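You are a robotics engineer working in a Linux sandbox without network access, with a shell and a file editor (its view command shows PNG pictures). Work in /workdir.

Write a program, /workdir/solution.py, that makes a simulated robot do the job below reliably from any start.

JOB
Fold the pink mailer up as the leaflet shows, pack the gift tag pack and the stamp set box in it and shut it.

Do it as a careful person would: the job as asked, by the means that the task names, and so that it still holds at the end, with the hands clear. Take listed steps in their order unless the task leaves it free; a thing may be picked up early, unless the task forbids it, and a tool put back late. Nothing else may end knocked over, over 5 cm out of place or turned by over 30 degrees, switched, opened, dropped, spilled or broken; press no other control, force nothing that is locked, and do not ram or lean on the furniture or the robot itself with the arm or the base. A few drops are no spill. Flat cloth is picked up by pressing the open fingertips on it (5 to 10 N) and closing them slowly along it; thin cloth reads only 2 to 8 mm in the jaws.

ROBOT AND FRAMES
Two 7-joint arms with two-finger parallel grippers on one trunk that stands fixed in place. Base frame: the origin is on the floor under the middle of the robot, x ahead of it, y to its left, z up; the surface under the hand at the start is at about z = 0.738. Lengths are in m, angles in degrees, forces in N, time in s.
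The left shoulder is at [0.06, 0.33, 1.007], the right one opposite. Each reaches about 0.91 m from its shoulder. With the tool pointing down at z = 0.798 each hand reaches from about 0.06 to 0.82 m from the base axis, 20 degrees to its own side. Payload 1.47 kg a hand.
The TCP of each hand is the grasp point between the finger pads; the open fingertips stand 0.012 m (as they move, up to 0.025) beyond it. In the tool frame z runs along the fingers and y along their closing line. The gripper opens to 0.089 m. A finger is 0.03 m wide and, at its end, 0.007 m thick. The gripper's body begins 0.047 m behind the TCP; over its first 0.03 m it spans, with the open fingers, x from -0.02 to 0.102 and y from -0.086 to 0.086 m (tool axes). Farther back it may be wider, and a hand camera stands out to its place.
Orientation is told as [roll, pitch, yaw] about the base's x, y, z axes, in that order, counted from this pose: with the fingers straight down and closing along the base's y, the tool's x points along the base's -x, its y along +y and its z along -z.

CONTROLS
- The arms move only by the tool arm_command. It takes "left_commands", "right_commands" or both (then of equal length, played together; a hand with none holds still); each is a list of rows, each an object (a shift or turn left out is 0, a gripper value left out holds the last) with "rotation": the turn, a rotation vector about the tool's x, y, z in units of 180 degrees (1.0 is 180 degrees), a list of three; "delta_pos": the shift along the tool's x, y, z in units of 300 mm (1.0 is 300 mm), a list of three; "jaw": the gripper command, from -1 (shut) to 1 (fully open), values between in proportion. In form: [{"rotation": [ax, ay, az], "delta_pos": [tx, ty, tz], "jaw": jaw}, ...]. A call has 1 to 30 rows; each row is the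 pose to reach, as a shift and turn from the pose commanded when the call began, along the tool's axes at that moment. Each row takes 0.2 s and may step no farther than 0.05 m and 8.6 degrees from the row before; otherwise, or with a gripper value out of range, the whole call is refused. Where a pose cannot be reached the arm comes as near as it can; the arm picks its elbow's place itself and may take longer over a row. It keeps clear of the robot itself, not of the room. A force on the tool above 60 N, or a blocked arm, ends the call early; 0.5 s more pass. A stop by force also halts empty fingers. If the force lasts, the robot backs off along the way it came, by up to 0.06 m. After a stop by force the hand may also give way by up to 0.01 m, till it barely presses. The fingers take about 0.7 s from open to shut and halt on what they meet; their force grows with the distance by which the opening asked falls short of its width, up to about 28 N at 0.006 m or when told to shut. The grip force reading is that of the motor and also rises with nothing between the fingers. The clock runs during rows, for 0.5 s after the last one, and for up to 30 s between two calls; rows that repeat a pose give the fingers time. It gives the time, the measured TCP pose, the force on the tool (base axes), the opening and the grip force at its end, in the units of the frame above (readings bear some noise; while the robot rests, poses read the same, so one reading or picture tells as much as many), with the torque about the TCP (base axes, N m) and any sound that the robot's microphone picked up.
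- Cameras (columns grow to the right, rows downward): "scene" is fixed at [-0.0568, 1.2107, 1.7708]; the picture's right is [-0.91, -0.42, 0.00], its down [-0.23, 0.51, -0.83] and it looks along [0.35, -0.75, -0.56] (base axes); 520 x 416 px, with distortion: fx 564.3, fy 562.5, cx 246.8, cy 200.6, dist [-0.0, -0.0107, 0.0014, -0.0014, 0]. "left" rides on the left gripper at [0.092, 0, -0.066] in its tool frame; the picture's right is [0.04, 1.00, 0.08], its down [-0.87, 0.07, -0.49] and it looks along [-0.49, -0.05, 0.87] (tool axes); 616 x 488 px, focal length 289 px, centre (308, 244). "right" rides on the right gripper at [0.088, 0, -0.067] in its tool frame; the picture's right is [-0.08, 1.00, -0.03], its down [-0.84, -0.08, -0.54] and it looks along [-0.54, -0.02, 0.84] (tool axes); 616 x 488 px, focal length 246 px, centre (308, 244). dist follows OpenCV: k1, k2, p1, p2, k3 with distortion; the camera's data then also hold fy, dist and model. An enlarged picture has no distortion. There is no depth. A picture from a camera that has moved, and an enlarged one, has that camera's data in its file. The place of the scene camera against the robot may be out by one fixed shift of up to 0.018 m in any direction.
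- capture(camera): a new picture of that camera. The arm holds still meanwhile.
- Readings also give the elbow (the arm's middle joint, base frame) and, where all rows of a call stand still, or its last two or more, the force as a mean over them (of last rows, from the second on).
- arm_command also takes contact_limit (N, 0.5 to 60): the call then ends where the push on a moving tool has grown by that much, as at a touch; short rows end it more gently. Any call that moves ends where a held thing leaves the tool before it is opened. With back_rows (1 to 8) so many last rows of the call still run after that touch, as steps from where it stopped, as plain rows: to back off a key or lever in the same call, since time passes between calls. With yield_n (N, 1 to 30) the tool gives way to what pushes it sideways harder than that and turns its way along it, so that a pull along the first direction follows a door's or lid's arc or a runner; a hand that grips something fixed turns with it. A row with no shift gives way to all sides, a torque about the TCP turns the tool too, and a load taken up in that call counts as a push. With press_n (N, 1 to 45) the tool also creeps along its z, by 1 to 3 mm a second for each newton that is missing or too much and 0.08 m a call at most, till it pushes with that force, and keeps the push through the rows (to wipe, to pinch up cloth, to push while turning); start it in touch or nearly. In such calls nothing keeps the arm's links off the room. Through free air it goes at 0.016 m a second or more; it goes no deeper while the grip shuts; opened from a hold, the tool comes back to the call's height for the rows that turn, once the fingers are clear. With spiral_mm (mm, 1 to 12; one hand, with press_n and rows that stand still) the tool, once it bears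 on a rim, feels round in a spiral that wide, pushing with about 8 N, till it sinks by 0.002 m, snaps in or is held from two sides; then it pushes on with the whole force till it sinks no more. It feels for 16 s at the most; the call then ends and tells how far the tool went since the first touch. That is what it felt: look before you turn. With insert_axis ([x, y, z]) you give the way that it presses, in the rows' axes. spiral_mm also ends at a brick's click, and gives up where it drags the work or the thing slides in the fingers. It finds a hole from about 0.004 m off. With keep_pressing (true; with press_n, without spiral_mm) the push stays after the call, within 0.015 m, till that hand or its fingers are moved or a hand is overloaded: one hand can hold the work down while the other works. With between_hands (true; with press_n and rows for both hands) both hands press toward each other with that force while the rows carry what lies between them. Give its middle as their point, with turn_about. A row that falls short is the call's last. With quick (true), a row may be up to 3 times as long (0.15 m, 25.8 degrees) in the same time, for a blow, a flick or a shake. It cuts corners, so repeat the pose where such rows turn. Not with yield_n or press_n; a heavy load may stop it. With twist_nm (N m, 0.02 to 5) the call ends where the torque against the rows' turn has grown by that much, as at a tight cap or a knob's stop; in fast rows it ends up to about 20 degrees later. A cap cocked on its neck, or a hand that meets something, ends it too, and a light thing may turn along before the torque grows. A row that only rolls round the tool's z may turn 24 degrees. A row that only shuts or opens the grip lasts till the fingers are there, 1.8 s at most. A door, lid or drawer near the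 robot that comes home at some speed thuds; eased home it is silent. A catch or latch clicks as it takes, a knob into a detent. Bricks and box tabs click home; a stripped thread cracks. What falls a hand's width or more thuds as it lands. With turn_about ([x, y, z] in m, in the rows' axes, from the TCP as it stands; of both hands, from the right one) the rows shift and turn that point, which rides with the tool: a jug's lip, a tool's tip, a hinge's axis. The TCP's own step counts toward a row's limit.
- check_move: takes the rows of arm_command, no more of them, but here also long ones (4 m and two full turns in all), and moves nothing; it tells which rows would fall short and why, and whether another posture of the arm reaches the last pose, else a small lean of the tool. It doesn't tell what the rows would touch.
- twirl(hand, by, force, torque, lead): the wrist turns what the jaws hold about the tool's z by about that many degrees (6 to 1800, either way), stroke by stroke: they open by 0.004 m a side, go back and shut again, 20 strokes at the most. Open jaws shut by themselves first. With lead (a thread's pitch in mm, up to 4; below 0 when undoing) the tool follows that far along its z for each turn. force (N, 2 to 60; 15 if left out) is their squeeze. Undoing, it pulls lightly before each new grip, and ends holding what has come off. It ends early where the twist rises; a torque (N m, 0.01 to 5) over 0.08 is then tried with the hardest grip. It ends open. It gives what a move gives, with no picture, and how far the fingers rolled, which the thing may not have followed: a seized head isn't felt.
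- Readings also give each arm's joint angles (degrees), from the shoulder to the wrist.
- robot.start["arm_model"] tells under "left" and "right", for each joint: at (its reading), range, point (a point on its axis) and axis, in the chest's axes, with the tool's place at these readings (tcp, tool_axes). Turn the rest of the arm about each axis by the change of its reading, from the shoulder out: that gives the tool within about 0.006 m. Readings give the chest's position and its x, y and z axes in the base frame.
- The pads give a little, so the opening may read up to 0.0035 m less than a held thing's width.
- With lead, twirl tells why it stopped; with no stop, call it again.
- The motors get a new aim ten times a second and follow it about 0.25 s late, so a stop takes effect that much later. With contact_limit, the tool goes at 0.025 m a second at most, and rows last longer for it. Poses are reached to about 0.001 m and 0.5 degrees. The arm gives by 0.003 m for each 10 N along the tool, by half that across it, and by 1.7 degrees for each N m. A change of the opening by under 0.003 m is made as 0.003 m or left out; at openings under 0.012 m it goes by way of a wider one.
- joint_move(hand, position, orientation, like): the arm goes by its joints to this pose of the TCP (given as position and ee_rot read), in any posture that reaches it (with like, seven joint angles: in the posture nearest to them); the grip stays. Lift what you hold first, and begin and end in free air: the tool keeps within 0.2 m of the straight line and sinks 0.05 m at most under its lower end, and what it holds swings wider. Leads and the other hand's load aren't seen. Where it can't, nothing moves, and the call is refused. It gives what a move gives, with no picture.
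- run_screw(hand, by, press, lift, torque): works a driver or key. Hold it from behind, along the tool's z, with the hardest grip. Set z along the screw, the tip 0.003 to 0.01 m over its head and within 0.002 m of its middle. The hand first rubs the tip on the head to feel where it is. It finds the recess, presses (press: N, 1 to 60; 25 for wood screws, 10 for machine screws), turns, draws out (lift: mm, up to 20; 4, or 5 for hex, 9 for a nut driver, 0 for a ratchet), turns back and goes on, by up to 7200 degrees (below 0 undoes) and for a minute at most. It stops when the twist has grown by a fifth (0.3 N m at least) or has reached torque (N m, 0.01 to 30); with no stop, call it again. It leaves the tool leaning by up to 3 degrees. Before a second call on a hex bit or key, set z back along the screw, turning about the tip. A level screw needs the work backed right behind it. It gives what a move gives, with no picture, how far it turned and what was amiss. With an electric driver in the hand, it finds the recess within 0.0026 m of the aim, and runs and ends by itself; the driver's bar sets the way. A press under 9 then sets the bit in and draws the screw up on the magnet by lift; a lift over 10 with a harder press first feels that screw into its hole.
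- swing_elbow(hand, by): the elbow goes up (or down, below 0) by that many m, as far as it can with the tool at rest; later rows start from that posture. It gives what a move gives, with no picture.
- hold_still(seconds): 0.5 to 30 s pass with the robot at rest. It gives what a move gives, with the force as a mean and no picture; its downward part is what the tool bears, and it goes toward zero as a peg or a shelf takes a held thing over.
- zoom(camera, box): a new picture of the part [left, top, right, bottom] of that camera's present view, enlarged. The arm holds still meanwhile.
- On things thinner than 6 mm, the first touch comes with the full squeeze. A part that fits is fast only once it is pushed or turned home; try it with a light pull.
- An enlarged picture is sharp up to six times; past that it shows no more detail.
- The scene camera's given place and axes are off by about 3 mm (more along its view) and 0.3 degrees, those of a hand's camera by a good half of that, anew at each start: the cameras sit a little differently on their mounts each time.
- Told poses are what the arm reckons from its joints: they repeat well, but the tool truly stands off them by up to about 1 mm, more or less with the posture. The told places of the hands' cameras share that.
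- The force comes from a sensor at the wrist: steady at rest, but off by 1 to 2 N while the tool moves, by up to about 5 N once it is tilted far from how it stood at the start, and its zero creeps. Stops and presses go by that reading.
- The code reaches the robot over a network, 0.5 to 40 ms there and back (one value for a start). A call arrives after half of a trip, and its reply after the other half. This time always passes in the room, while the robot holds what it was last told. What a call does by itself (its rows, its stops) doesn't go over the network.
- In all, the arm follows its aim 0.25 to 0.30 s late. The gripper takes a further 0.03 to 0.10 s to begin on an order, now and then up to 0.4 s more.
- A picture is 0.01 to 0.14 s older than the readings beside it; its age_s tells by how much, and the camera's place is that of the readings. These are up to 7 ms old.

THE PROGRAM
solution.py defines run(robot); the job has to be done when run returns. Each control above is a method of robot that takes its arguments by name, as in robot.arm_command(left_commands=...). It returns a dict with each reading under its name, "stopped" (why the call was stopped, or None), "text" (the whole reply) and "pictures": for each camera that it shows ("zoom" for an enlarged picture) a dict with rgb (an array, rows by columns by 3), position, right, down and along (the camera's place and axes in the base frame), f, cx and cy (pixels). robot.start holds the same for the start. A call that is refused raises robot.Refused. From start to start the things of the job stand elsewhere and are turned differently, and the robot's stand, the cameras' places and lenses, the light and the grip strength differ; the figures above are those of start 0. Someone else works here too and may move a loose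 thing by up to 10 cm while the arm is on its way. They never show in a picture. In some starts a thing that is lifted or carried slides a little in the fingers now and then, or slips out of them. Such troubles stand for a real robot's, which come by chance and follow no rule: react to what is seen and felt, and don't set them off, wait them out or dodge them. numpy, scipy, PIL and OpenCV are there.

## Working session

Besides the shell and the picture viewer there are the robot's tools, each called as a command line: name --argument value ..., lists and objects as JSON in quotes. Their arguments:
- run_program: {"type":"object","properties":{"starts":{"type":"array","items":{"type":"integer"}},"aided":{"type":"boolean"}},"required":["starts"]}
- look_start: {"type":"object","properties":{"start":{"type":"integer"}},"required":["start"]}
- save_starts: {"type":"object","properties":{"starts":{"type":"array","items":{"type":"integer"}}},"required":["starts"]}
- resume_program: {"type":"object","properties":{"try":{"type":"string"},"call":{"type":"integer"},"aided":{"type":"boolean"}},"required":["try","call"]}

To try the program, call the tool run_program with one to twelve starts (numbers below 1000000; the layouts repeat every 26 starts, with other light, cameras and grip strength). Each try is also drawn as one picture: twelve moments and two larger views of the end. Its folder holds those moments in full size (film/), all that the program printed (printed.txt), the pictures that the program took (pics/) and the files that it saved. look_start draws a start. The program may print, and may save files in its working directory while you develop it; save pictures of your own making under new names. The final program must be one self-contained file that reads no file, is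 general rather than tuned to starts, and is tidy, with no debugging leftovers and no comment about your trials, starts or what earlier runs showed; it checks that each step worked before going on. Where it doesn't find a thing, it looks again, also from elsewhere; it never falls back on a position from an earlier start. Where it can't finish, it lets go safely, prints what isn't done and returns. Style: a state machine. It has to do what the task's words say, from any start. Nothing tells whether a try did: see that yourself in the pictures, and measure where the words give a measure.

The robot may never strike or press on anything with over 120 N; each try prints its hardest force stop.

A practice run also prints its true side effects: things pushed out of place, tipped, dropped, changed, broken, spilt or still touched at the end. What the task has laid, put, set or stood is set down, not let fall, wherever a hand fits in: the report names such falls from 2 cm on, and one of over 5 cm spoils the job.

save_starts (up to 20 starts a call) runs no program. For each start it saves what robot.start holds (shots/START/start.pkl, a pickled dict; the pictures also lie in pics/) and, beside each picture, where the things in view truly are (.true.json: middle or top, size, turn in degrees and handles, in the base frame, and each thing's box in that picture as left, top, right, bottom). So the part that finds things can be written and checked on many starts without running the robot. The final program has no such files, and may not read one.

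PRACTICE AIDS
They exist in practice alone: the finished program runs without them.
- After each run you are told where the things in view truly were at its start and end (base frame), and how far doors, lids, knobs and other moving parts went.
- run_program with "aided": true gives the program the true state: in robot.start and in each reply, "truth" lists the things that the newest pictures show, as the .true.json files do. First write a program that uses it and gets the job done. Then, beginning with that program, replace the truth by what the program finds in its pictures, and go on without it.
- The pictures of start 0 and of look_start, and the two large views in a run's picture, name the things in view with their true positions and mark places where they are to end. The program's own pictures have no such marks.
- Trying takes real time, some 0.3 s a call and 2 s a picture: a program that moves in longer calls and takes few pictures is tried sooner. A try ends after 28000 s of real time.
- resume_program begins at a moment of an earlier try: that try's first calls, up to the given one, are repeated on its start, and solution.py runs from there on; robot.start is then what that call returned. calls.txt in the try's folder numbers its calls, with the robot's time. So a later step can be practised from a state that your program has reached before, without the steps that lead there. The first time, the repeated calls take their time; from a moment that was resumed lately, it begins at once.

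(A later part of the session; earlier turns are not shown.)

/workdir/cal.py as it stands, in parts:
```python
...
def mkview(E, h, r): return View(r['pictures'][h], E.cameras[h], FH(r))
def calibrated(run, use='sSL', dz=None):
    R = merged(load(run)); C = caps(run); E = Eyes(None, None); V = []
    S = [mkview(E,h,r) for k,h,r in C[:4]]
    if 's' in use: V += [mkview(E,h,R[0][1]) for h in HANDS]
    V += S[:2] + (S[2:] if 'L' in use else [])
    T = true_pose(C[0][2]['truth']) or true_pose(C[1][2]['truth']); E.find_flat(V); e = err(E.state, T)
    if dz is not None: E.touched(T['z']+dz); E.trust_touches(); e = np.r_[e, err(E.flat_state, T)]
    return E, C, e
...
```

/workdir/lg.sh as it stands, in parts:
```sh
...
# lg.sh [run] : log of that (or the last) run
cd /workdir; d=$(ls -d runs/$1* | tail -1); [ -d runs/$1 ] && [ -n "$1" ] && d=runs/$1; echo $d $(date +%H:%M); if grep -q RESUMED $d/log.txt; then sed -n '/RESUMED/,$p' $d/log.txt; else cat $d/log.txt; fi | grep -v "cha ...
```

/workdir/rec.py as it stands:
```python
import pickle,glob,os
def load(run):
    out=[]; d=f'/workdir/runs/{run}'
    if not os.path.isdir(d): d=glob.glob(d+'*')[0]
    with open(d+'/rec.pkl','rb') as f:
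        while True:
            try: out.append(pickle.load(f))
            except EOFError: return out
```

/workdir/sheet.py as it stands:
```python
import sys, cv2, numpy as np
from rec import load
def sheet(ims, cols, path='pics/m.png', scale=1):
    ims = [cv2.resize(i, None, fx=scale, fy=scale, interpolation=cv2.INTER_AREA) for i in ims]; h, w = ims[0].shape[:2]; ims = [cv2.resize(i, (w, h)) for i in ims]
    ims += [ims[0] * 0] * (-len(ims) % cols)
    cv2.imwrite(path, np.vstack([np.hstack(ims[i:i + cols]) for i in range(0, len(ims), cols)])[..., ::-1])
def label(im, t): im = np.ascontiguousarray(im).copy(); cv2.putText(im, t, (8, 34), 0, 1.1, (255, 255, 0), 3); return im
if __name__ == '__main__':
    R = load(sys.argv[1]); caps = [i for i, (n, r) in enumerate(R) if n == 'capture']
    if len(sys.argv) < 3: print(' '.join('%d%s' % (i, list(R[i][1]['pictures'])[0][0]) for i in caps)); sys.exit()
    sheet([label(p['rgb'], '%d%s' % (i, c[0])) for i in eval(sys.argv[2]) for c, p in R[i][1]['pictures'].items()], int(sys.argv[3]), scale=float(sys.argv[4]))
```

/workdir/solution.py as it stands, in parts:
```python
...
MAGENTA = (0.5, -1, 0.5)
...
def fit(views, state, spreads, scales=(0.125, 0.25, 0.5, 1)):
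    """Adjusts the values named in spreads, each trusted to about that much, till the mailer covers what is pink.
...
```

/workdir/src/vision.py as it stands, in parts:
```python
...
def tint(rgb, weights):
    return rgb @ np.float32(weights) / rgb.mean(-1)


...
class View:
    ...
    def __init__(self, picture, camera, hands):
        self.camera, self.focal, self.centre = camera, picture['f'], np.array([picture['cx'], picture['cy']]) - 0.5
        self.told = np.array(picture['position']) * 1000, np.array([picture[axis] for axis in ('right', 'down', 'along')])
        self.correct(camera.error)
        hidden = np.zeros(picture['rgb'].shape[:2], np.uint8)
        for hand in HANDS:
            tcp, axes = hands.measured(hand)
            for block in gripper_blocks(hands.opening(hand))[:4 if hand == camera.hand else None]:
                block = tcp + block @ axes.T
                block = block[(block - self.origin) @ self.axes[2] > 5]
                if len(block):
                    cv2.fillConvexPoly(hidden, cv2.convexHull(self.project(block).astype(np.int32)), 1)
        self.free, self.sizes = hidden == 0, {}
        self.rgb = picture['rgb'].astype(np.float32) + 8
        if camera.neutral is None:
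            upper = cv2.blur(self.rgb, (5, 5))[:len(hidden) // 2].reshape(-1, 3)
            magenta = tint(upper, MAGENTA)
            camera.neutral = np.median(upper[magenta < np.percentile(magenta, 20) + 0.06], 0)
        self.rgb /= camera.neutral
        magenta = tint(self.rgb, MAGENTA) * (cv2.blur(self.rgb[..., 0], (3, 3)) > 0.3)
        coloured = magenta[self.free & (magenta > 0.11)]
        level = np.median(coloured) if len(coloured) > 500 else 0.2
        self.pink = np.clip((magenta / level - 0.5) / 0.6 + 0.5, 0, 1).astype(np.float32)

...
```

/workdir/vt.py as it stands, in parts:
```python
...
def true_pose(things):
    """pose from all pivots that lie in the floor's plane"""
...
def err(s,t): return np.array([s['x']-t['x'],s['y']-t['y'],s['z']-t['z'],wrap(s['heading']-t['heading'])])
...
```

```bash
cd /workdir && cat runs/038*/log.txt | sed -e 's/-0\b/0/g' -e 's/e(0 0 0)//g' -e 's/ t0//' | cut -c1-190
```

```text
edge [428.7 113.  740.3] 9.0
#9 12s gripped 11 L:w43.7 M(684 129 742) -23
#12 16s cleared M(684 129 742) -23
touched 741.0 vs 740.3
#24 33s slid -50 {'right': array([182. ,  49.5])} L:F(0 -2 7) R:F(2 3 5) M(640 115 742) -69
   off [ -6.  -13.5   0. ] 4 hub [-13.7 198.6   0. ]
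touched 739.8 vs 740.3
#36 49s slid -50 {'left': array([  71.5, -236. ])} L:F(3 -2 3) R:F(0 2 7)e(-1 0 -1) M(594 96 742) -115
   off [-19.4  -5.3   0. ] 4 hub [  5.9 186.    0. ]
touched 739.6 vs 740.3
#49 69s slid -59 {'left': array([  71.5, -236. ])} L:F(-2 2 4) R:F(1 -1 7) M(560 117 742) -170
   off [-18.7  -6.8   0. ] 4 hub [ 15.8 175.9   0. ]
touched 739.6 vs 740.3
#59 81s slid -1 {'left': array([175, -50]), 'right': array([-175,  -50])} L:F(0 2 6) R:F(0 3 4) M(514 110 742) -171
   off [-1.   2.7  0. ] 0 hub [ 16.9 126.3   0. ]
#66 90s press R:F(3 -4 22) M(511 110 742) -171
#68 94s folded L:F(1 -3 1)e(0 -1 0) R:F(3 -2 23)e(-1 1 0) M(513 111 742) -172 fw=132
#72 104s held 155 L:F(-2 -6 11)e(0 1 4) R:F(3 0 24)e(-1 1 0) M(513 111 742) -172 fw=154 lfe=-55 rfe=-55
  #79 look z=740 x=513 y=111 heading=-172 rfe=-30 fw=91 lfe=-30
#82 121s gripped M(512 111 742) -172 fw=91 lfe=-30 rfe=-30
#83 126s turned L:F(1 1 1)e(0 -1 0) M(631 143 742) 9 fw=100
  #87 look z=740 x=631 y=143 heading=9 rfe=-30 fw=91 lfe=-30
#90 136s press side R:F(7 -3 17) M(632 145 742) 9 fw=91
#92 141s upright L:F(0 -1 1)e(2 -1 0) R:F(8 -3 20)e(-1 1 0) M(634 146 743) 8 bw=72 lid=10 tf=3
#93 144s folded L:F(0 0 3)e(1 0 0) R:F(8 -4 20)e(-2 1 0) M(634 146 742) 8 bw=130 lid=1 tf=1
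#98 154s held 152 L:F(-2 -4 11)e(0 0 6) R:F(9 -4 21)e(-2 1 0) M(634 146 742) 8 bw=151 lbe=-38 lid=-2 rbe=-38
#100 160s released R:F(9 -4 21)e(-2 1 0) M(634 146 742) 8 bw=89 lbe=-18 rbe=-18
  #106 look z=740 x=634 y=146 heading=8 rbe=-18 lbe=-18 rfe=-30 fw=91 lfe=-30
#108 171s gripped M(634 146 742) 8 lid=0
#109 173s held M(538 130 742) 9 bw=81 fw=88
  #111 look z=740 x=538 y=130 heading=9 bw=81 rbe=-18 lbe=-18 rfe=-30 fw=88 lfe=-30
=== RESUMED
#113 182s ear folded R:F(1 3 1)e(2 0 -1) M(537 131 742) 9 bw=82 rbe=147
#116 190s ear folded L:F(0 2 0)e(-1 1 0) R:F(1 1 0)e(0 1 0) M(538 130 742) 9 bw=80 rbe=83 rfe=152
  #121 look z=740 x=538 y=130 heading=9 bw=80 rbe=83 lbe=-18 rfe=86 fw=88 lfe=-30
#122 200s left M(538 129 742) 9 rfe=86
#127 205s gripped M(538 129 742) 9
#128 207s held M(538 130 742) 9
  #130 look z=740 x=538 y=130 heading=9 bw=80 rbe=83 lbe=-18 rfe=86 fw=88 lfe=-30
#132 213s ear folded M(537 130 742) 9 bw=83 lbe=149
#135 220s ear folded M(538 130 742) 9 bw=80 lbe=82 lfe=152
  #140 look z=740 x=538 y=130 heading=9 bw=80 rbe=83 lbe=82 rfe=86 fw=88 lfe=85
#141 228s held M(538 130 742) 9 lfe=85
  #143 look z=740 x=538 y=130 heading=9 bw=80 rbe=83 lbe=82 rfe=86 fw=88 lfe=85
#145 234s lid pushed M(537 130 742) 9 bw=89 lid=1
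#146 236s lifted M(538 128 756) 9 t9 row=9
#147 237s under M(538 128 756) 9 t9
#148 238s lowered M(539 130 742) 9 liw=7 low=23 lwt=8 row=1
#149 240s level L:F(-1 0 2)e(1 1 2) R:F(1 1 0)e(1 0 -1) M(539 129 742) 9 bw=86 lbe=90 lfe=90 liw=12 low=90 lwt=74
#150 243s down L:F(0 1 3)e(0 -1 -1) M(538 130 742) 9 liw=59 lwt=99
#151 244s g L:F(3 0 2)e(1 0 0) L:w20.4 R:F(-2 2 0) M(538 131 742) 9 lbe=92 lfe=92 liw=100 lwt=72
#152 246s i L:F(1 -3 10)e(-1 1 4) R:F(-2 2 0) M(539 131 742) 9 lbe=90 lfe=90 lwt=80 heard: click, click
#153 249s side done M(538 130 742) 9 bw=88
#155 250s pressed L:F(0 -6 16) M(538 130 742) 9 liw=89 lwt=91
(scene)
  #160 look z=740 x=538 y=130 heading=9 bw=88 rbe=83 lbe=82 rfe=86 liw=88 lwt=91 fw=89 lfe=90
#161 257s left M(539 130 742) 9
#166 262s gripped M(540 131 742) 9
#167 263s held M(538 130 743) 9 t1
  #169 look z=740 x=538 y=130 heading=9 bw=88 rbe=83 lbe=90 rfe=86 low=90 liw=88 lwt=91 fw=89 lfe=90
#171 268s lid pushed R:F(1 2 1) M(537 130 743) 9 t1 bw=91 fw=90
#172 270s lifted R:F(0 1 0)e(0 1 0) M(538 131 758) 9 t9
#173 271s under R:F(0 1 1)e(1 1 0) M(538 131 758) 9 t9
#174 272s lowered L:F(0 -1 2) R:F(1 2 0)e(0 -1 -1) M(537 129 744) 9 t1 riw=8 row=21 rwt=8
#175 275s level R:F(1 1 2)e(0 0 2) M(538 130 742) 9 t1 rbe=90 rfe=90 riw=12 row=90 rwt=77
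#177 278s down L:F(2 0 1)e(1 -1 0) R:F(-1 0 0) M(538 129 742) 9 riw=59 rwt=99
#178 280s g L:F(3 -1 1)e(2 -1 0) R:F(-3 1 1)e(-2 0 1) R:w19.9 M(538 128 743) 9 t1 riw=99 rwt=72
#179 282s i L:F(3 1 0)e(1 0 0) R:F(-2 0 7)e(1 2 4) M(538 129 742) 9 riw=101 rwt=80 heard: click, click
#180 285s side done M(538 130 742) 9
#182 286s pressed L:F(0 1 -1) R:F(3 -7 16) M(538 130 742) 9 riw=92 rwt=87
(scene)
  #187 look z=740 x=537 y=130 heading=9 bw=89 rbe=83 lbe=90 riw=92 rwt=87 rfe=90 low=90 liw=88 lwt=91 fw=89 lfe=90
#188 292s held L:F(0 1 3)e(-1 0 0) M(538 131 742) 9 t1
  #190 look z=740 x=537 y=131 heading=9 bw=89 rbe=83 lbe=90 riw=92 rwt=87 rfe=90 low=90 liw=88 lwt=91 fw=89 lfe=90
#191 296s left M(537 131 742) 9
#197 302s gripped 13 R:w50.0 M(537 131 742) 9
#198 306s above R:w50.0 M(537 131 742) 9
#202 308s down R:w50.0 M(537 131 742) 9 stopped in row 5 (right hand): the force on the tool changed by as much as was asked; the commanded pose now lies on the row's line, as far along as t
#203 310s packed M(537 131 742) 9
#213 318s gripped 11 L:F(0 1 3) L:w43.7 M(537 131 742) 9
#214 322s above L:w43.7 M(537 131 742) 9
#218 326s down L:w43.7 M(537 131 742) 9 stopped in row 6 (left hand): the force on the tool changed by as much as was asked; the commanded pose now lies on the row's line, as far along as th
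#219 329s packed M(537 131 742) 9
#225 334s gripped M(538 131 742) 9
#226 336s held M(550 51 743) 9 t1
  #228 look z=740 x=550 y=51 heading=9 bw=89 rbe=90 lbe=90 riw=92 rwt=87 row=90 rfe=90 low=90 liw=88 lwt=91 fw=89 lfe=90
#230 344s tuck gripped M(550 51 743) 9 t1 lid=-4 tf=3
#231 349s tuck folded L:F(-1 1 5)e(0 0 1) R:F(2 -1 0) M(550 51 742) 9 bw=89 fw=88 lid=1 tf=116
#232 353s tuck free M(551 51 742) 9
(scene)
  #235 look z=740 x=550 y=51 heading=9 bw=89 rbe=90 lbe=90 riw=92 rwt=87 row=90 rfe=90 low=90 liw=88 lwt=91 fw=88 lfe=90
#236 356s held M(551 51 742) 9
  #238 look z=740 x=551 y=51 heading=9 bw=89 rbe=90 lbe=90 riw=92 rwt=87 row=90 rfe=90 low=90 liw=88 lwt=91 fw=88 lfe=90
#240 362s wing up L:F(-3 0 0)e(-1 -1 0) R:F(2 1 0)e(1 0 1) M(551 50 744) 9 t3 bw=91 fw=91 llw=89
#241 364s wing pinched L:F(-1 1 0)e(1 0 0) M(550 50 742) 10 fw=88 llw=163 lid=-2 tf=58
  #245 look z=740 x=550 y=51 heading=9 llw=94 bw=90 rbe=90 lbe=90 riw=92 rwt=87 row=90 rfe=90 low=90 liw=88 lwt=91 fw=88 lfe=90
#246 374s left M(550 51 742) 9 llw=94
#251 379s gripped M(550 51 742) 9 t1
#252 381s held L:F(2 0 3)e(0 -1 1) M(524 210 742) 9 t1
  #254 look z=740 x=524 y=210 heading=9 tf=58 llw=94 bw=90 rbe=90 lbe=90 riw=92 rwt=87 row=90 rfe=90 low=90 liw=88 lwt=91 fw=89 lfe=90
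#256 387s wing up L:F(0 0 4)e(0 -1 1) R:F(6 2 1)e(1 1 0) M(524 210 744) 9 t2 fw=90 lid=2 rlw=90
#257 389s wing pinched L:F(-1 -1 4)e(0 -1 0) R:F(5 3 2)e(0 1 1) M(523 211 742) 9 fw=88 lid=-2 rlw=162
  #261 look z=740 x=524 y=210 heading=9 tf=58 rlw=93 llw=93 bw=90 rbe=90 lbe=90 riw=92 rwt=87 row=90 rfe=90 low=90 liw=88 lwt=91 fw=88 lfe=90
#262 398s held L:F(-2 -1 6)e(-2 1 0) M(537 133 742) 9 bw=90 rlw=93
  #264 look z=740 x=537 y=133 heading=9 tf=58 rlw=93 llw=93 bw=90 rbe=90 lbe=90 riw=92 rwt=87 row=90 rfe=90 low=90 liw=88 lwt=91 fw=88 lfe=90
#265 401s left M(538 133 742) 9
#270 407s behind R:F(1 2 2) M(538 133 742) 9
#272 412s caged L:F(0 0 4)e(-1 0 1) R:F(2 1 2)e(1 0 0) M(538 133 742) 9 bw=91 lid=14 tf=104
#273 413s half L:F(0 3 6)e(-1 1 3) R:F(2 1 2)e(1 0 0) M(536 133 742) 9 lid=43 tf=114
#274 414s over L:F(1 4 6)e(-1 2 3) R:F(1 1 2)e(1 0 0) M(536 132 742) 9 lid=55 tf=110
#275 415s entered L:F(0 4 6)e(-1 2 4) R:F(1 0 2)e(1 0 0) M(535 132 742) 9 lid=63 tf=106
#276 416s in L:F(1 -2 5)e(0 -1 1) R:F(1 1 2)e(1 0 0) M(547 133 742) 10 lid=69 tf=104
#277 417s down L:F(0 0 4)e(0 0 1) R:F(1 2 2)e(1 0 0) M(547 133 742) 10 lid=84 tf=95
#278 419s up R:F(1 2 2)e(1 0 0) M(547 133 742) 10
#280 421s pressed L:F(0 -1 6) R:F(1 2 2)e(1 0 0) M(547 133 742) 10 lid=91 tf=88
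  #286 look z=740 x=547 y=133 heading=10 lid=91 tf=88 rlw=93 llw=93 bw=91 rbe=90 lbe=90 riw=92 rwt=87 row=90 rfe=90 low=90 liw=88 lwt=91 fw=89 lfe=90
real time 406
```

```bash
cd /workdir && cat vt.py && python3 sheet.py 038_start10 && python3 sheet.py 038_start10 "[159,186,199,200,204,207,215,220,234,261,285,286]" 4 0.75
```

```text
import sys,time,pickle,json,glob,numpy as np,cv2,math
sys.path.insert(0,'/workdir')
from rec import load
G=globals(); exec(''.join(open('/workdir/src/'+f+'.py').read() for f in ('head','motion','model','vision','eyes')),G)
np.set_printoptions(precision=1,suppress=True,linewidth=200)
class FH(Hands):
    def __init__(s,r): s.reply=r
def true_pose(things):
    """pose from all pivots that lie in the floor's plane"""
    T={t['name'].replace('pink mailer ',''):t for t in things}
    ref={'pink mailer':(0,0),'front wall':(0,54),'back wall':(0,-54),'left outer wall':(88.3,0),'right outer wall':(-88.3,0)}
    flat=lambda n:abs(T.get(n,{}).get('now',9))<.6
    if flat('back wall'): ref['lid']=(0,-114.8); ref['tuck flap']=(0,-219.4)
    for n,s in (('left',1),('right',-1)):
        if flat(n+' outer wall'): ref[n+' wall top']=(s*149.4,0); ref[n+' inner wall']=(s*156.1,0)
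    A=[];B=[]
    for n,p in ref.items():
        if n in T: A.append(complex(*p)); q=T[n].get('pivot',T[n]['centre']); B.append(complex(q[0],q[1])*1000)
    if 'pink mailer' not in T: return None
    m=T['pink mailer']; A=np.array(A);B=np.array(B)
    r=((B-B.mean())*(A-A.mean()).conj()).sum()+3300*np.exp(1j*math.radians(m['yaw']-180)); r/=abs(r); o=(B-r*A).mean()
    return dict(x=o.real,y=o.imag,z=(sum(m['foot_top_z'])+m['centre'][2])/3*1000-1.6,heading=wrap(math.degrees(np.angle(r))+90))
def err(s,t): return np.array([s['x']-t['x'],s['y']-t['y'],s['z']-t['z'],wrap(s['heading']-t['heading'])])
def merged(L):
    last={}; out=[]
    for n,r in L:
        if isinstance(r,dict): last={**last,**r}
        out.append((n,last))
    return out
2l 3r 5l 6r 8l 14l 15r 17l 18r 27l 28r 30l 31r 39l 40r 42l 43r 52l 53r 55l 56r 62l 63r 67l 78l 79r 86l 87r 91l 105l 106r 111r 121r 124l 125r 130l 140l 143l 159l 160s 163l 164r 169r 186r 187s 190r 193l 194r 196r 199r 200l 204r 206l 207r 209l 210r 212l 215l 216r 220l 222l 223r 228l 234l 235s 238l 245l 248l 249r 254r 261r 264r 267l 268r 285l 286r
```

View /workdir/pics/m.png

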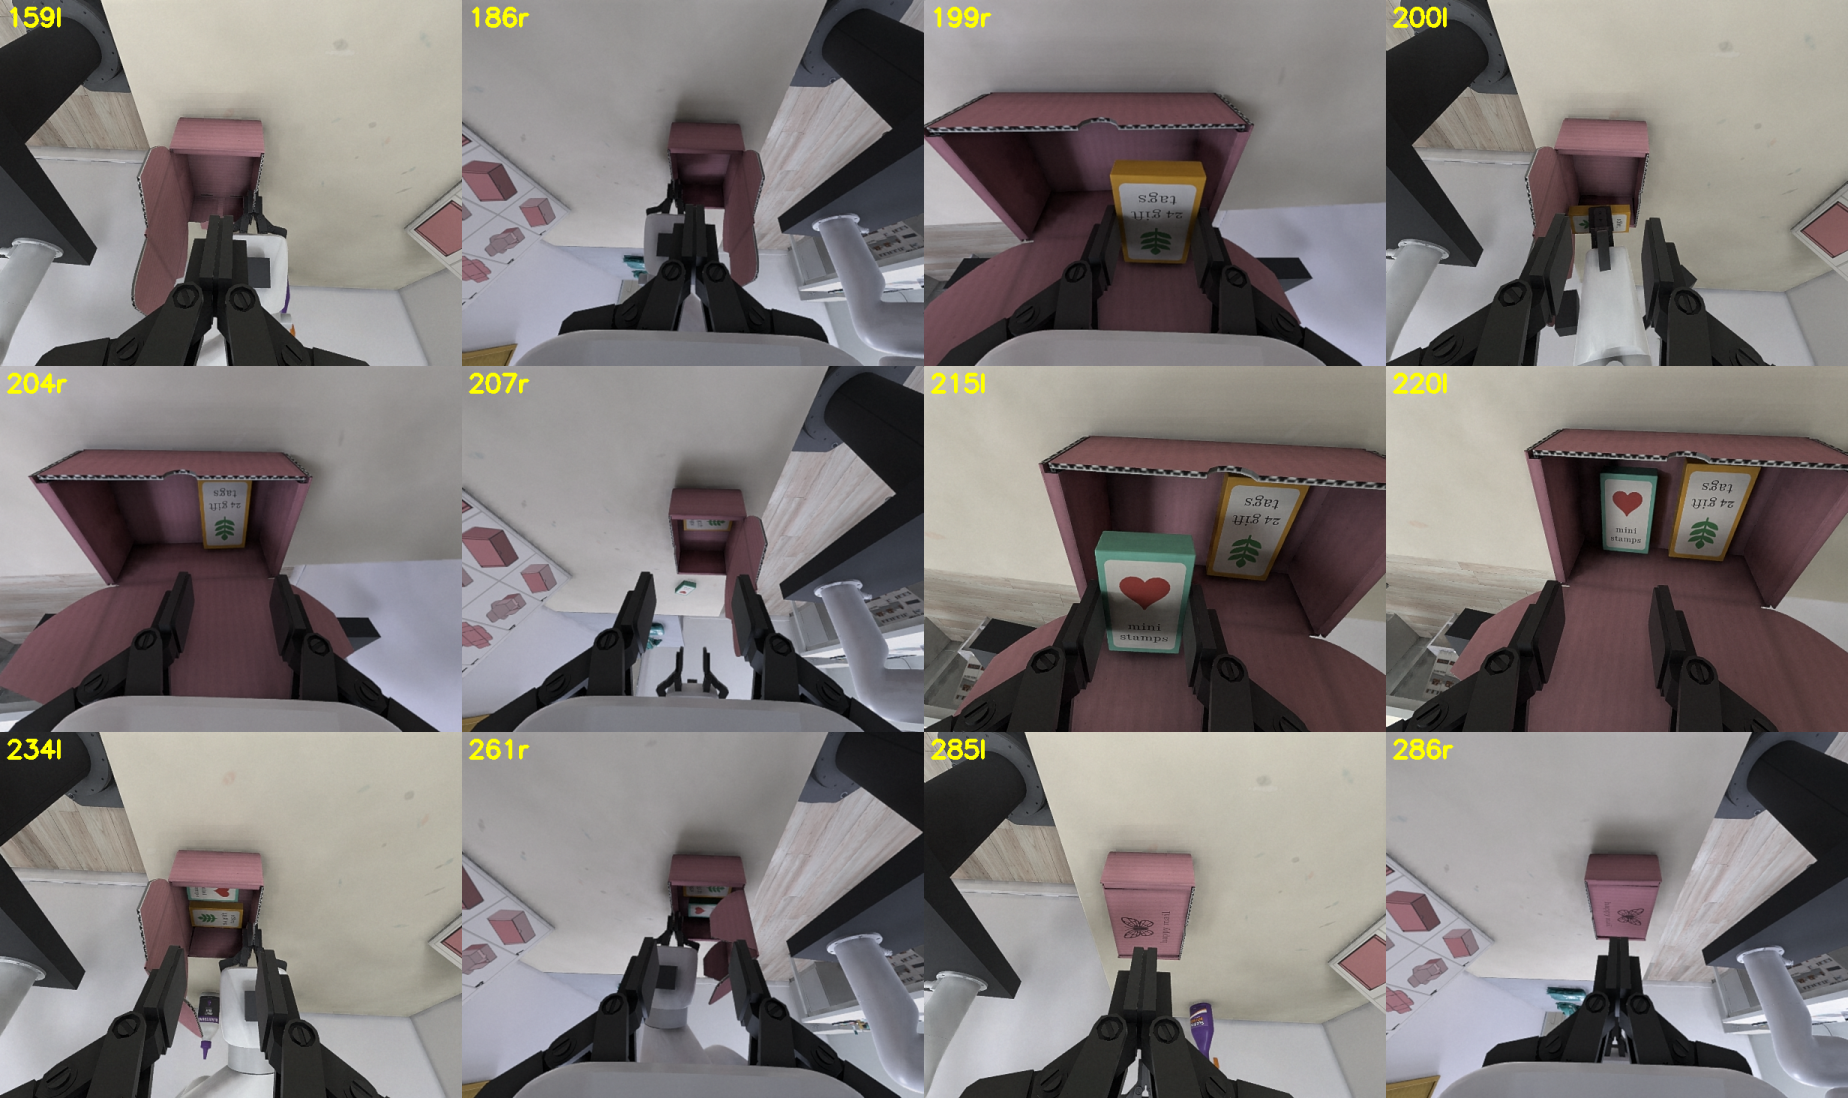

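```bash
cd /workdir && cat > /tmp/px.py <<'E'
import sys; sys.path.insert(0,'/workdir')
from cal import *; from sheet import sheet
E, C, e = calibrated('038_start10', 'sSL', None); C = {k:(h,r) for k,h,r in C}
print(e)
ims=[]
for k in (186,207,261,159,199,204):
    V=mkview(E,*C[k]); m=tint(V.rgb,MAGENTA); m2=V.rgb@np.float32(MAGENTA)/np.maximum(V.rgb.mean(-1),0.3)
    ims += [np.uint8(np.clip(V.rgb**.6*200,0,255)), np.uint8(np.clip(np.dstack([m2/.25]*3),0,1)*255)]
sheet(ims,4,scale=.7)
E
python3 /tmp/px.py
```

```text
[-1.3  0.9 -3.5 -0. ]
```

View /workdir/pics/m.png

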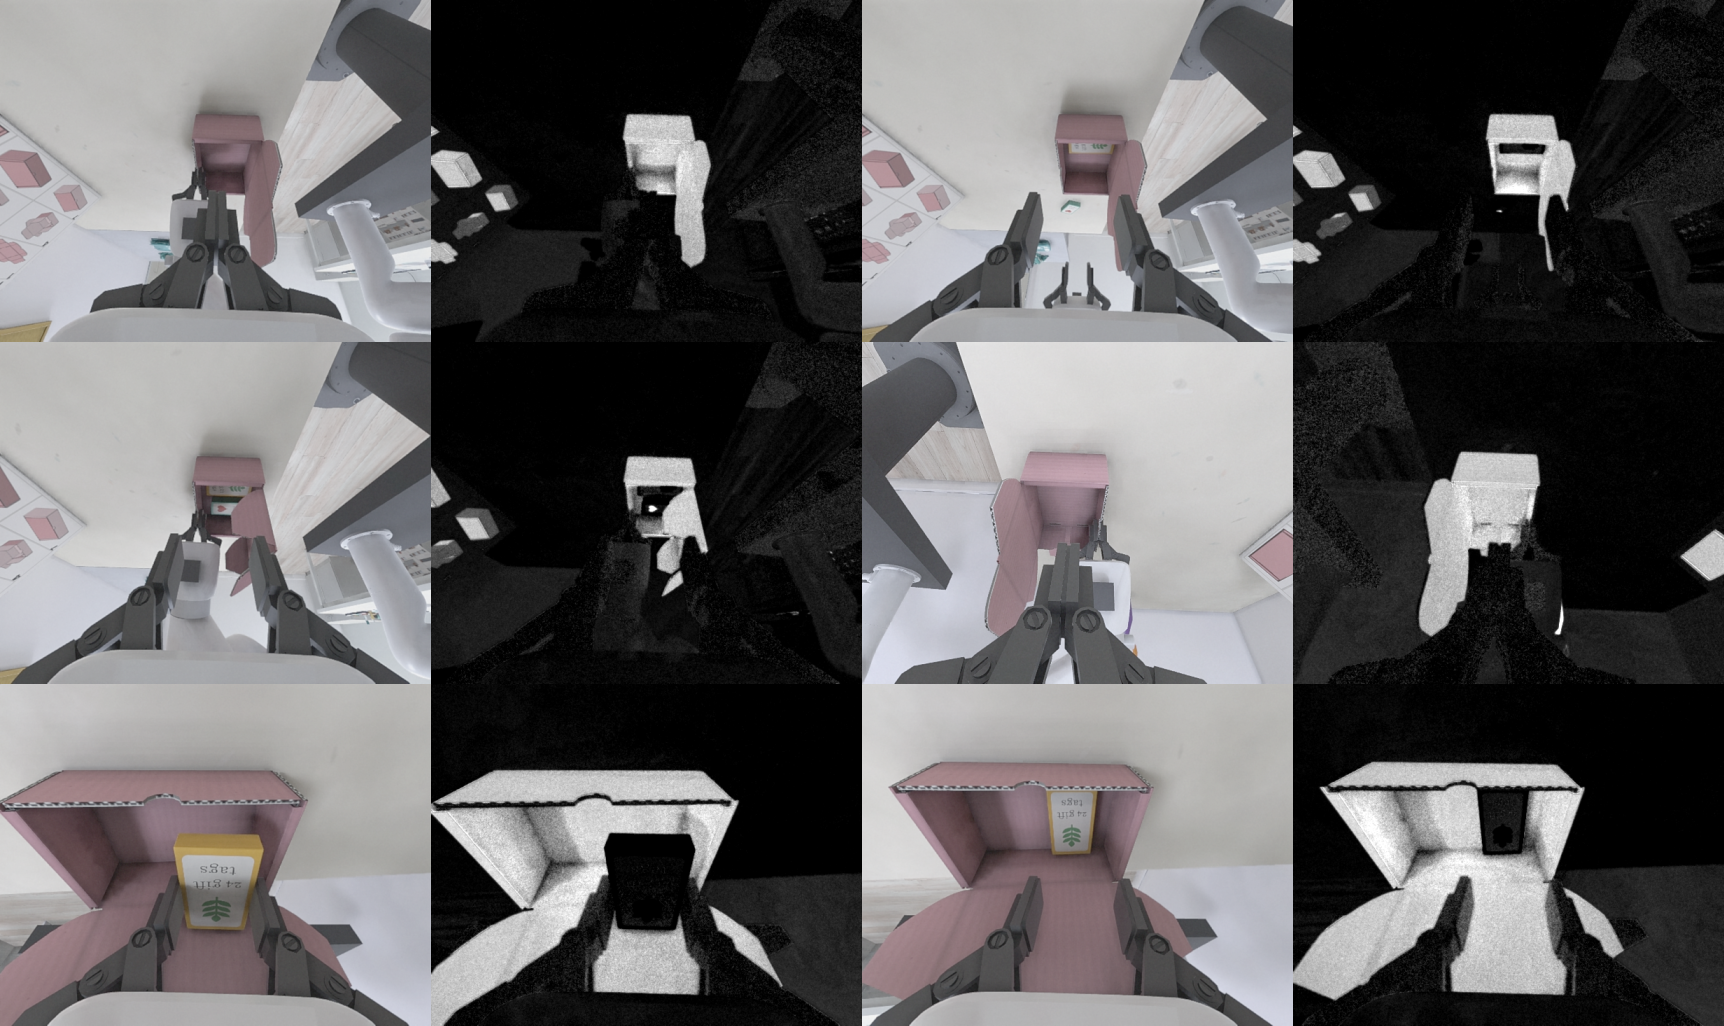

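```bash
cd /workdir && python3 - <<'E'
import re
p='src/vision.py'; s=open(p).read()
s=s.replace("return rgb @ np.float32(weights) / rgb.mean(-1)","return rgb @ np.float32(weights) / np.maximum(rgb.mean(-1), 0.28)")
s=s.replace("magenta = tint(self.rgb, MAGENTA) * (cv2.blur(self.rgb[..., 0], (3, 3)) > 0.3)","magenta = tint(self.rgb, MAGENTA)")
open(p,'w').write(s)
E
python3 /tmp/tr.py 038_start10 None; python3 /tmp/ov.py
```

```text
(67,) 0.0s [0.6 2.3 0.3] mis 0.00
(78, 79) 0.4s [-0.5  0.7  0. ] mis 0.00 fw 91/91 lfe -33/-30 rfe -31/-30
(86, 87) 0.1s [-0.5  0.7  0.2] mis 0.00 fw 91/999
(91,) 0.1s [ 0.4  1.7 -0. ] mis 0.00 fw 91/91
(105, 106) 0.4s [-0.2  0.7  0.2] mis 0.01 fw 90/999 bw 89/999 lbe -18/-18 rbe -19/-18
(111,) 0.1s [-1.1  0.4 -0.1] mis 0.01 fw 88/88 bw 81/81
(121,) 0.4s [-1.1  0.6  0.1] mis 0.01 fw 88/88 bw 80/80 rfe 95/86 rbe 94/83
(124, 125) 0.1s [-1.   0.8 -0.1] mis 0.00 fw 88/999 bw 80/999
(130,) 0.1s [0.5 0.7 0.5] mis 0.00 fw 89/88 bw 80/80
(140,) 0.3s [2.5 1.  1.2] mis 0.00 fw 91/88 bw 79/80 lfe 95/85 lbe 86/82
(159,) 0.6s [ 0.2 -2.2  0.3] mis 0.01 fw 90/89 bw 89/88 low 56/999 lwt 89/91 liw 91/88
(163, 164) 0.1s [-0.8 -1.  -0.1] mis 0.01 fw 90/999 bw 89/999
(169,) 0.1s [ 0.2  0.9 -0.3] mis 0.01 fw 90/89 bw 89/88
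(186,) 0.3s [-1.4  5.4  0.1] mis 0.01 fw 89/89 bw 90/89 row 89/999 rwt 88/87 riw 92/92
(193, 194) 0.1s [-0.9  0.1 -0. ] mis 0.01 fw 90/999 bw 91/999
(206, 207) 0.1s [-0.8 -0.   0.1] mis 0.12 fw 90/999 bw 90/999
the mailer does not look as it should (222, 223) 0.6s [10.8  7.9  0.7] mis 0.44 fw 90/999 bw 90/999
the mailer does not look as it should (228,) 0.4s [-7.2 -0.   1.3] mis 0.37 fw 90/89 bw 90/89
the mailer does not look as it should (234,) 0.5s [-7.7  2.4  0.9] mis 0.37 fw 90/88 bw 90/89 tf 60/999
the mailer does not look as it should (245,) 0.7s [ 4.2 -7.1 -1.3] mis 0.28 fw 90/88 bw 90/90 llw 90/94
(248, 249) 0.1s [-0.4 -0.6 -0. ] mis 0.20 fw 89/999 bw 90/999
the mailer does not look as it should (254,) 0.4s [-3.   2.  -0.5] mis 0.31 fw 89/89 bw 90/90
the mailer does not look as it should (261,) 0.8s [9.5 7.9 1.3] mis 0.42 fw 89/88 bw 90/90 rlw 90/93
(267, 268) 0.1s [ 0.1 -1.   0.3] mis 0.17 fw 90/89 bw 89/999
(285, 286) 0.6s [-0.2 -0.6 -0.1] mis 0.01 fw 90/89 bw 92/91 l 88/91
```

View /workdir/pics/m.png

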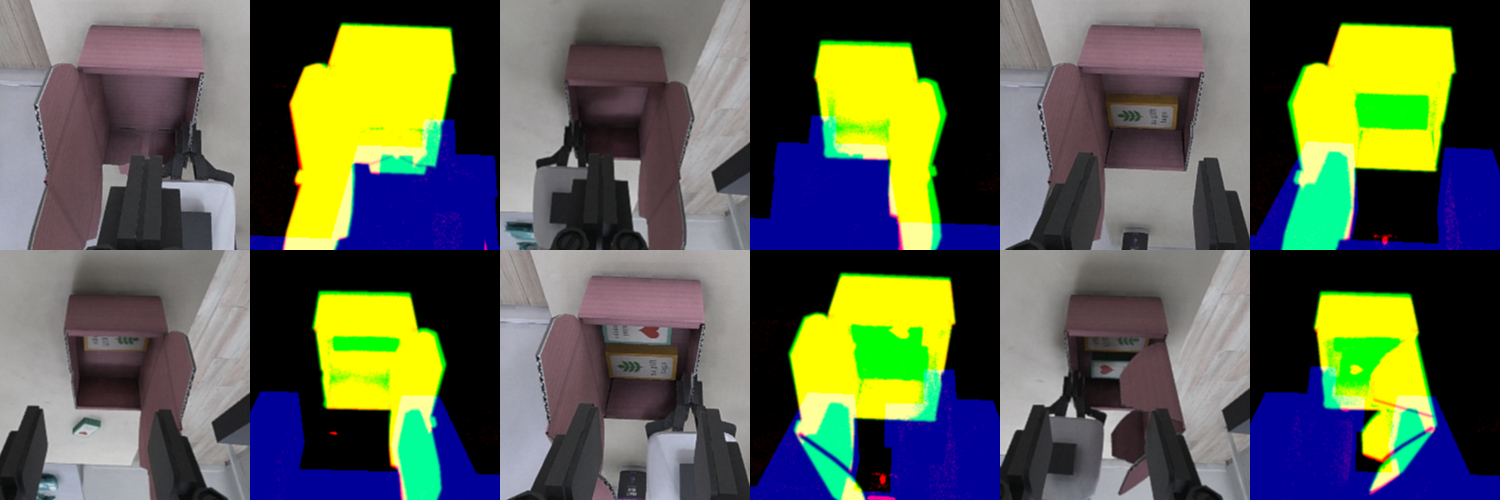

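```bash
cd /workdir && cat > /tmp/tz.py <<'E'
import sys; sys.path.insert(0,'/workdir')
from cal import *; from sheet import sheet
E, C, e = calibrated('038_start10', 'sSL', None); C = {k:(h,r) for k,h,r in C}
print(e, [c.error for c in E.cameras.values()])
side = lambda h: {h+' outer wall':90, h+' wall top':88, h+' inner wall':92, h+' front ear': 90, h+' back ear': 90}
S={**E.state,'front wall':89,'back wall':89,**side('left'),**side('right')}
for ks,ang in (((193,194),{}),((285,286),{'tuck flap':88,'lid':91,'left lid wing':92,'right lid wing':92,'back wall':91})):
    T=true_pose([t for k in ks for t in C[k][1]['truth']]) or dict(x=547,y=133,z=740.3,heading=10); S.update(T,z=E.state['z'],**ang)
    V=[mkview(E,*C[k]) for k in ks]; s=fit(V,S,{'x':20,'y':20,'z':10,'heading':5,'back wall':5,'front wall':5},(0.5,1)); print(ks, err(s,T))
ims=[]
for k,b in ((194,(270,150,390,210)),(193,(220,145,360,215)),(199,(0,110,130,190)),(199,(350,110,480,190)),(285,(220,145,360,215)),(215,(140,80,270,160))):
    h,r=C[k]; ims.append(cv2.resize(np.uint8((r['pictures'][h]['rgb'][b[1]:b[3],b[0]:b[2]]/255)**.7*255),(600,330),interpolation=cv2.INTER_CUBIC))
sheet(ims,3)
for t in C[193][1]['truth']+C[194][1]['truth']:
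    if 'wall' in t['name']: print({k:t[k] for k in t if k in('name','centre','size','pivot','foot_top_z')})
E
python3 /tmp/tz.py
```

```text
[-1.2  0.8 -3.8 -0. ] [array([-1. , -2.4,  1.9,  0.3,  0.1, -0.3,  0.7]), array([ 1.2, -1.1,  0.5, -0.2, -0.1, -0.1,  0.6])]
(193, 194) [-0.6  1.1 -0.5 -0.2]
(285, 286) [-0.5  1.3  1.4 -0.2]
{'name': 'pink mailer left wall top', 'centre': [0.55, 0.047, 0.803], 'pivot': [0.551, 0.043, 0.803]}
{'name': 'pink mailer right wall top', 'centre': [0.524, 0.215, 0.803], 'pivot': [0.523, 0.219, 0.803]}
{'name': 'pink mailer left outer wall', 'centre': [0.551, 0.043, 0.773], 'pivot': [0.551, 0.044, 0.742]}
{'name': 'pink mailer right outer wall', 'centre': [0.523, 0.218, 0.773], 'pivot': [0.523, 0.218, 0.742]}
{'name': 'pink mailer left inner wall', 'centre': [0.55, 0.05, 0.773], 'pivot': [0.55, 0.05, 0.803]}
{'name': 'pink mailer right inner wall', 'centre': [0.524, 0.211, 0.773], 'pivot': [0.524, 0.212, 0.803]}
{'name': 'pink mailer left wall top', 'centre': [0.55, 0.047, 0.803], 'pivot': [0.551, 0.043, 0.803]}
{'name': 'pink mailer right wall top', 'centre': [0.524, 0.215, 0.803], 'pivot': [0.523, 0.219, 0.803]}
{'name': 'pink mailer left outer wall', 'centre': [0.551, 0.043, 0.773], 'pivot': [0.551, 0.044, 0.742]}
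{'name': 'pink mailer right outer wall', 'centre': [0.523, 0.218, 0.773], 'pivot': [0.523, 0.218, 0.742]}
{'name': 'pink mailer left inner wall', 'centre': [0.55, 0.05, 0.773], 'pivot': [0.55, 0.05, 0.803]}
{'name': 'pink mailer right inner wall', 'centre': [0.524, 0.211, 0.773], 'pivot': [0.524, 0.212, 0.803]}
```

View /workdir/pics/m.png

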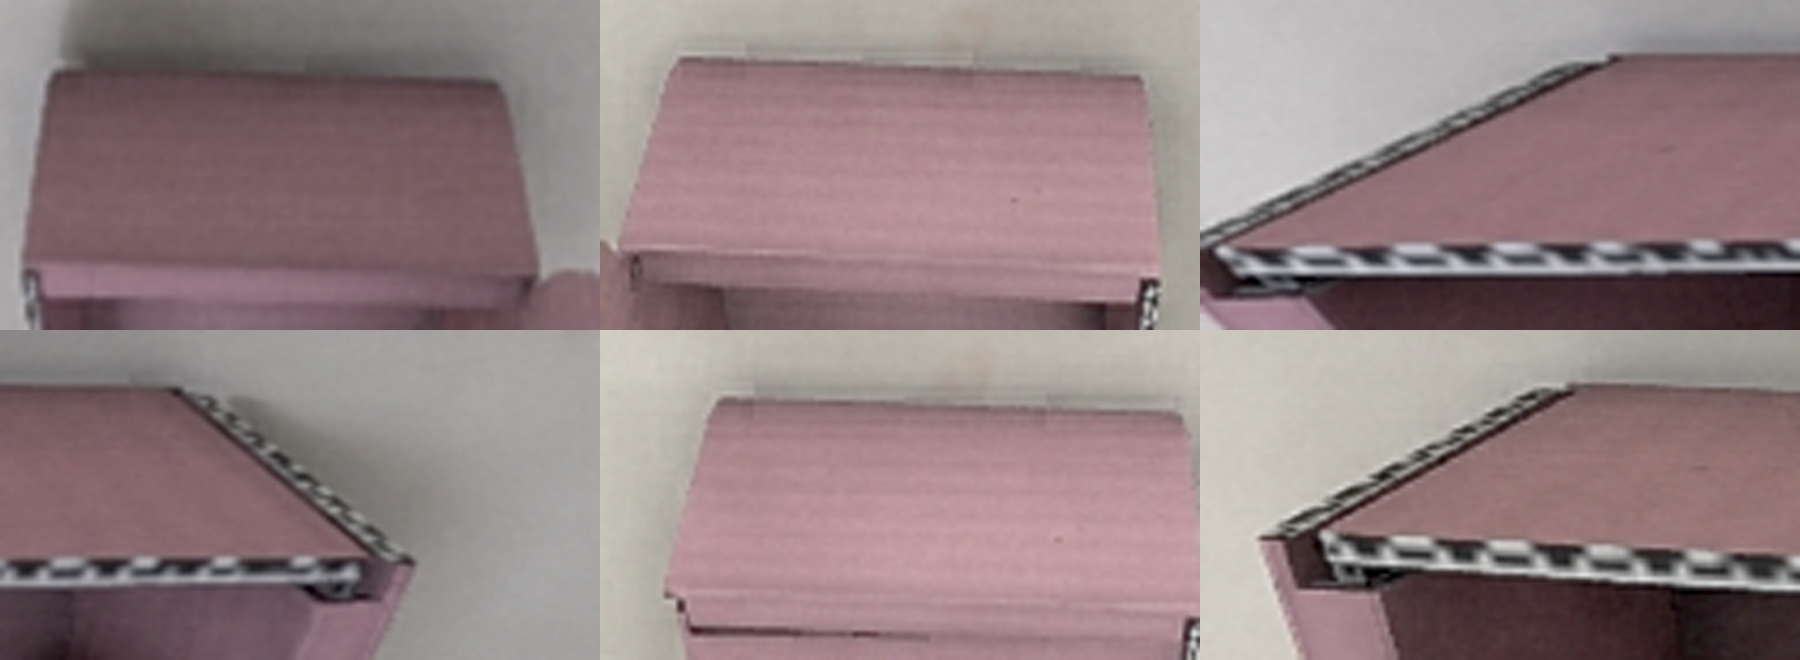

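```bash
cd /workdir && python3 /tmp/tr.py 038_start10 0 | head -16; python3 cal.py 038_start10 037_start1 037_start6
```

```text
(67,) 0.0s [-2.6  1.6  0.1] mis 0.00
(78, 79) 0.3s [-1.4  1.1 -0.1] mis 0.00 fw 91/91 lfe -33/-30 rfe -31/-30
(86, 87) 0.1s [-1.3  0.9  0. ] mis 0.01 fw 91/999
(91,) 0.1s [-2.8  1.2 -0.2] mis 0.00 fw 91/91
(105, 106) 0.4s [-1.1  1.   0.1] mis 0.00 fw 90/999 bw 89/999 lbe -18/-18 rbe -19/-18
(111,) 0.1s [-1.7  0.5 -0.3] mis 0.01 fw 88/88 bw 80/81
(121,) 0.3s [-2.   0.7 -0.1] mis 0.01 fw 88/88 bw 80/80 rfe 94/86 rbe 88/83
(124, 125) 0.1s [-1.9  1.2 -0.3] mis 0.00 fw 88/999 bw 80/999
(130,) 0.1s [-0.6  1.   0.3] mis 0.00 fw 89/88 bw 80/80
(140,) 0.3s [0.6 1.1 0.8] mis 0.00 fw 90/88 bw 80/80 lfe 90/85 lbe 85/82
(159,) 0.7s [-1.2 -1.4 -0.1] mis 0.01 fw 90/89 bw 89/88 low 87/999 lwt 106/91 liw 82/88
(163, 164) 0.2s [-1.6 -0.5 -0.3] mis 0.00 fw 90/999 bw 89/999
(169,) 0.1s [-1.6  1.  -0.2] mis 0.01 fw 89/89 bw 89/88
(186,) 0.4s [-2.8  5.4  0.4] mis 0.01 fw 89/89 bw 90/89 row 87/999 rwt 88/87 riw 92/92
(193, 194) 0.2s [-1.3  0.4 -0.2] mis 0.01 fw 90/999 bw 90/999
(206, 207) 0.2s [-1.6  0.7 -0.2] mis 0.12 fw 90/999 bw 90/999
038_start10 SL 0 5s [-0.5  0.2 -4.3 -0.1 -1.8  0.5  0.  -0.2] l [-2.1  1.8 -0.1]+-[1.3 1.2] r [-1.5  0.7 -0.3]+-[1.1 2. ]
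038_start10 sSL 0 6s [-1.2  0.8 -3.8 -0.  -2.1  0.9  0.  -0.1] l [-2.1  1.9 -0. ]+-[0.9 1.1] r [-1.7  0.4 -0.1]+-[1.3 1.7]
038_start10 sSL None 3s [-1.2  0.8 -3.8 -0. ] l [-1.   1.4  0.1]+-[0.6 1. ] r [-0.6  0.8 -0. ]+-[0.9 1.4]
[array([-1. , -2.4,  1.9,  0.3,  0.1, -0.3,  0.7]), array([ 1.2, -1.1,  0.5, -0.2, -0.1, -0.1,  0.6])]
037_start1 SL 0 4s [ 0.2 -0.2 -2.3 -0.1 -0.3 -0.3  0.   0.1] l [-0.4  0.5  0. ]+-[0.6 1.3] r [ 0.3 -1.6  0.1]+-[0.9 1. ]
037_start1 sSL 0 3s [-0.2 -0.2 -1.4 -0.1 -0.3 -0.2  0.  -0. ] l [-0.6  0.9 -0.1]+-[0.6 0.7] r [-0.  -1.1 -0.1]+-[0.5 0.7]
037_start1 sSL None 2s [-0.2 -0.2 -1.4 -0.1] l [-0.5  0.6 -0.1]+-[0.5 0.9] r [ 0.3 -1.  -0.1]+-[0.4 0.6]
[array([-1. , -1.3, -0.5,  0. ,  0. , -0.2,  0.7]), array([ 0.9,  1.1, -0.2, -0. , -0. ,  0.2,  0.7])]
037_start6 SL 0 2s [ 0.2 -0.7 -0.6 -0.1 -0.  -0.7  0.  -0.2] l [ 0.3  0.2 -0.2]+-[0.7 0.3] r [ 0.7 -1.4 -0. ]+-[0.5 0.5]
037_start6 sSL 0 4s [ 0.3 -0.2 -1.1 -0.1  0.1 -0.2  0.  -0.2] l [-0.2  0.9 -0.3]+-[0.1 0.5] r [ 0.4 -1.1 -0.1]+-[0.4 0.4]
037_start6 sSL None 3s [ 0.3 -0.2 -1.1 -0.1] l [ 0.2  0.6 -0.2]+-[0.1 0.2] r [ 0.4 -0.9 -0.1]+-[0.5 0.6]
[array([-1. , -0.3, -0.4,  0.1,  0.1,  0.3,  0.5]), array([-0.3, -0. ,  2.6,  0.1, -0. , -0.3,  0.7])]
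```

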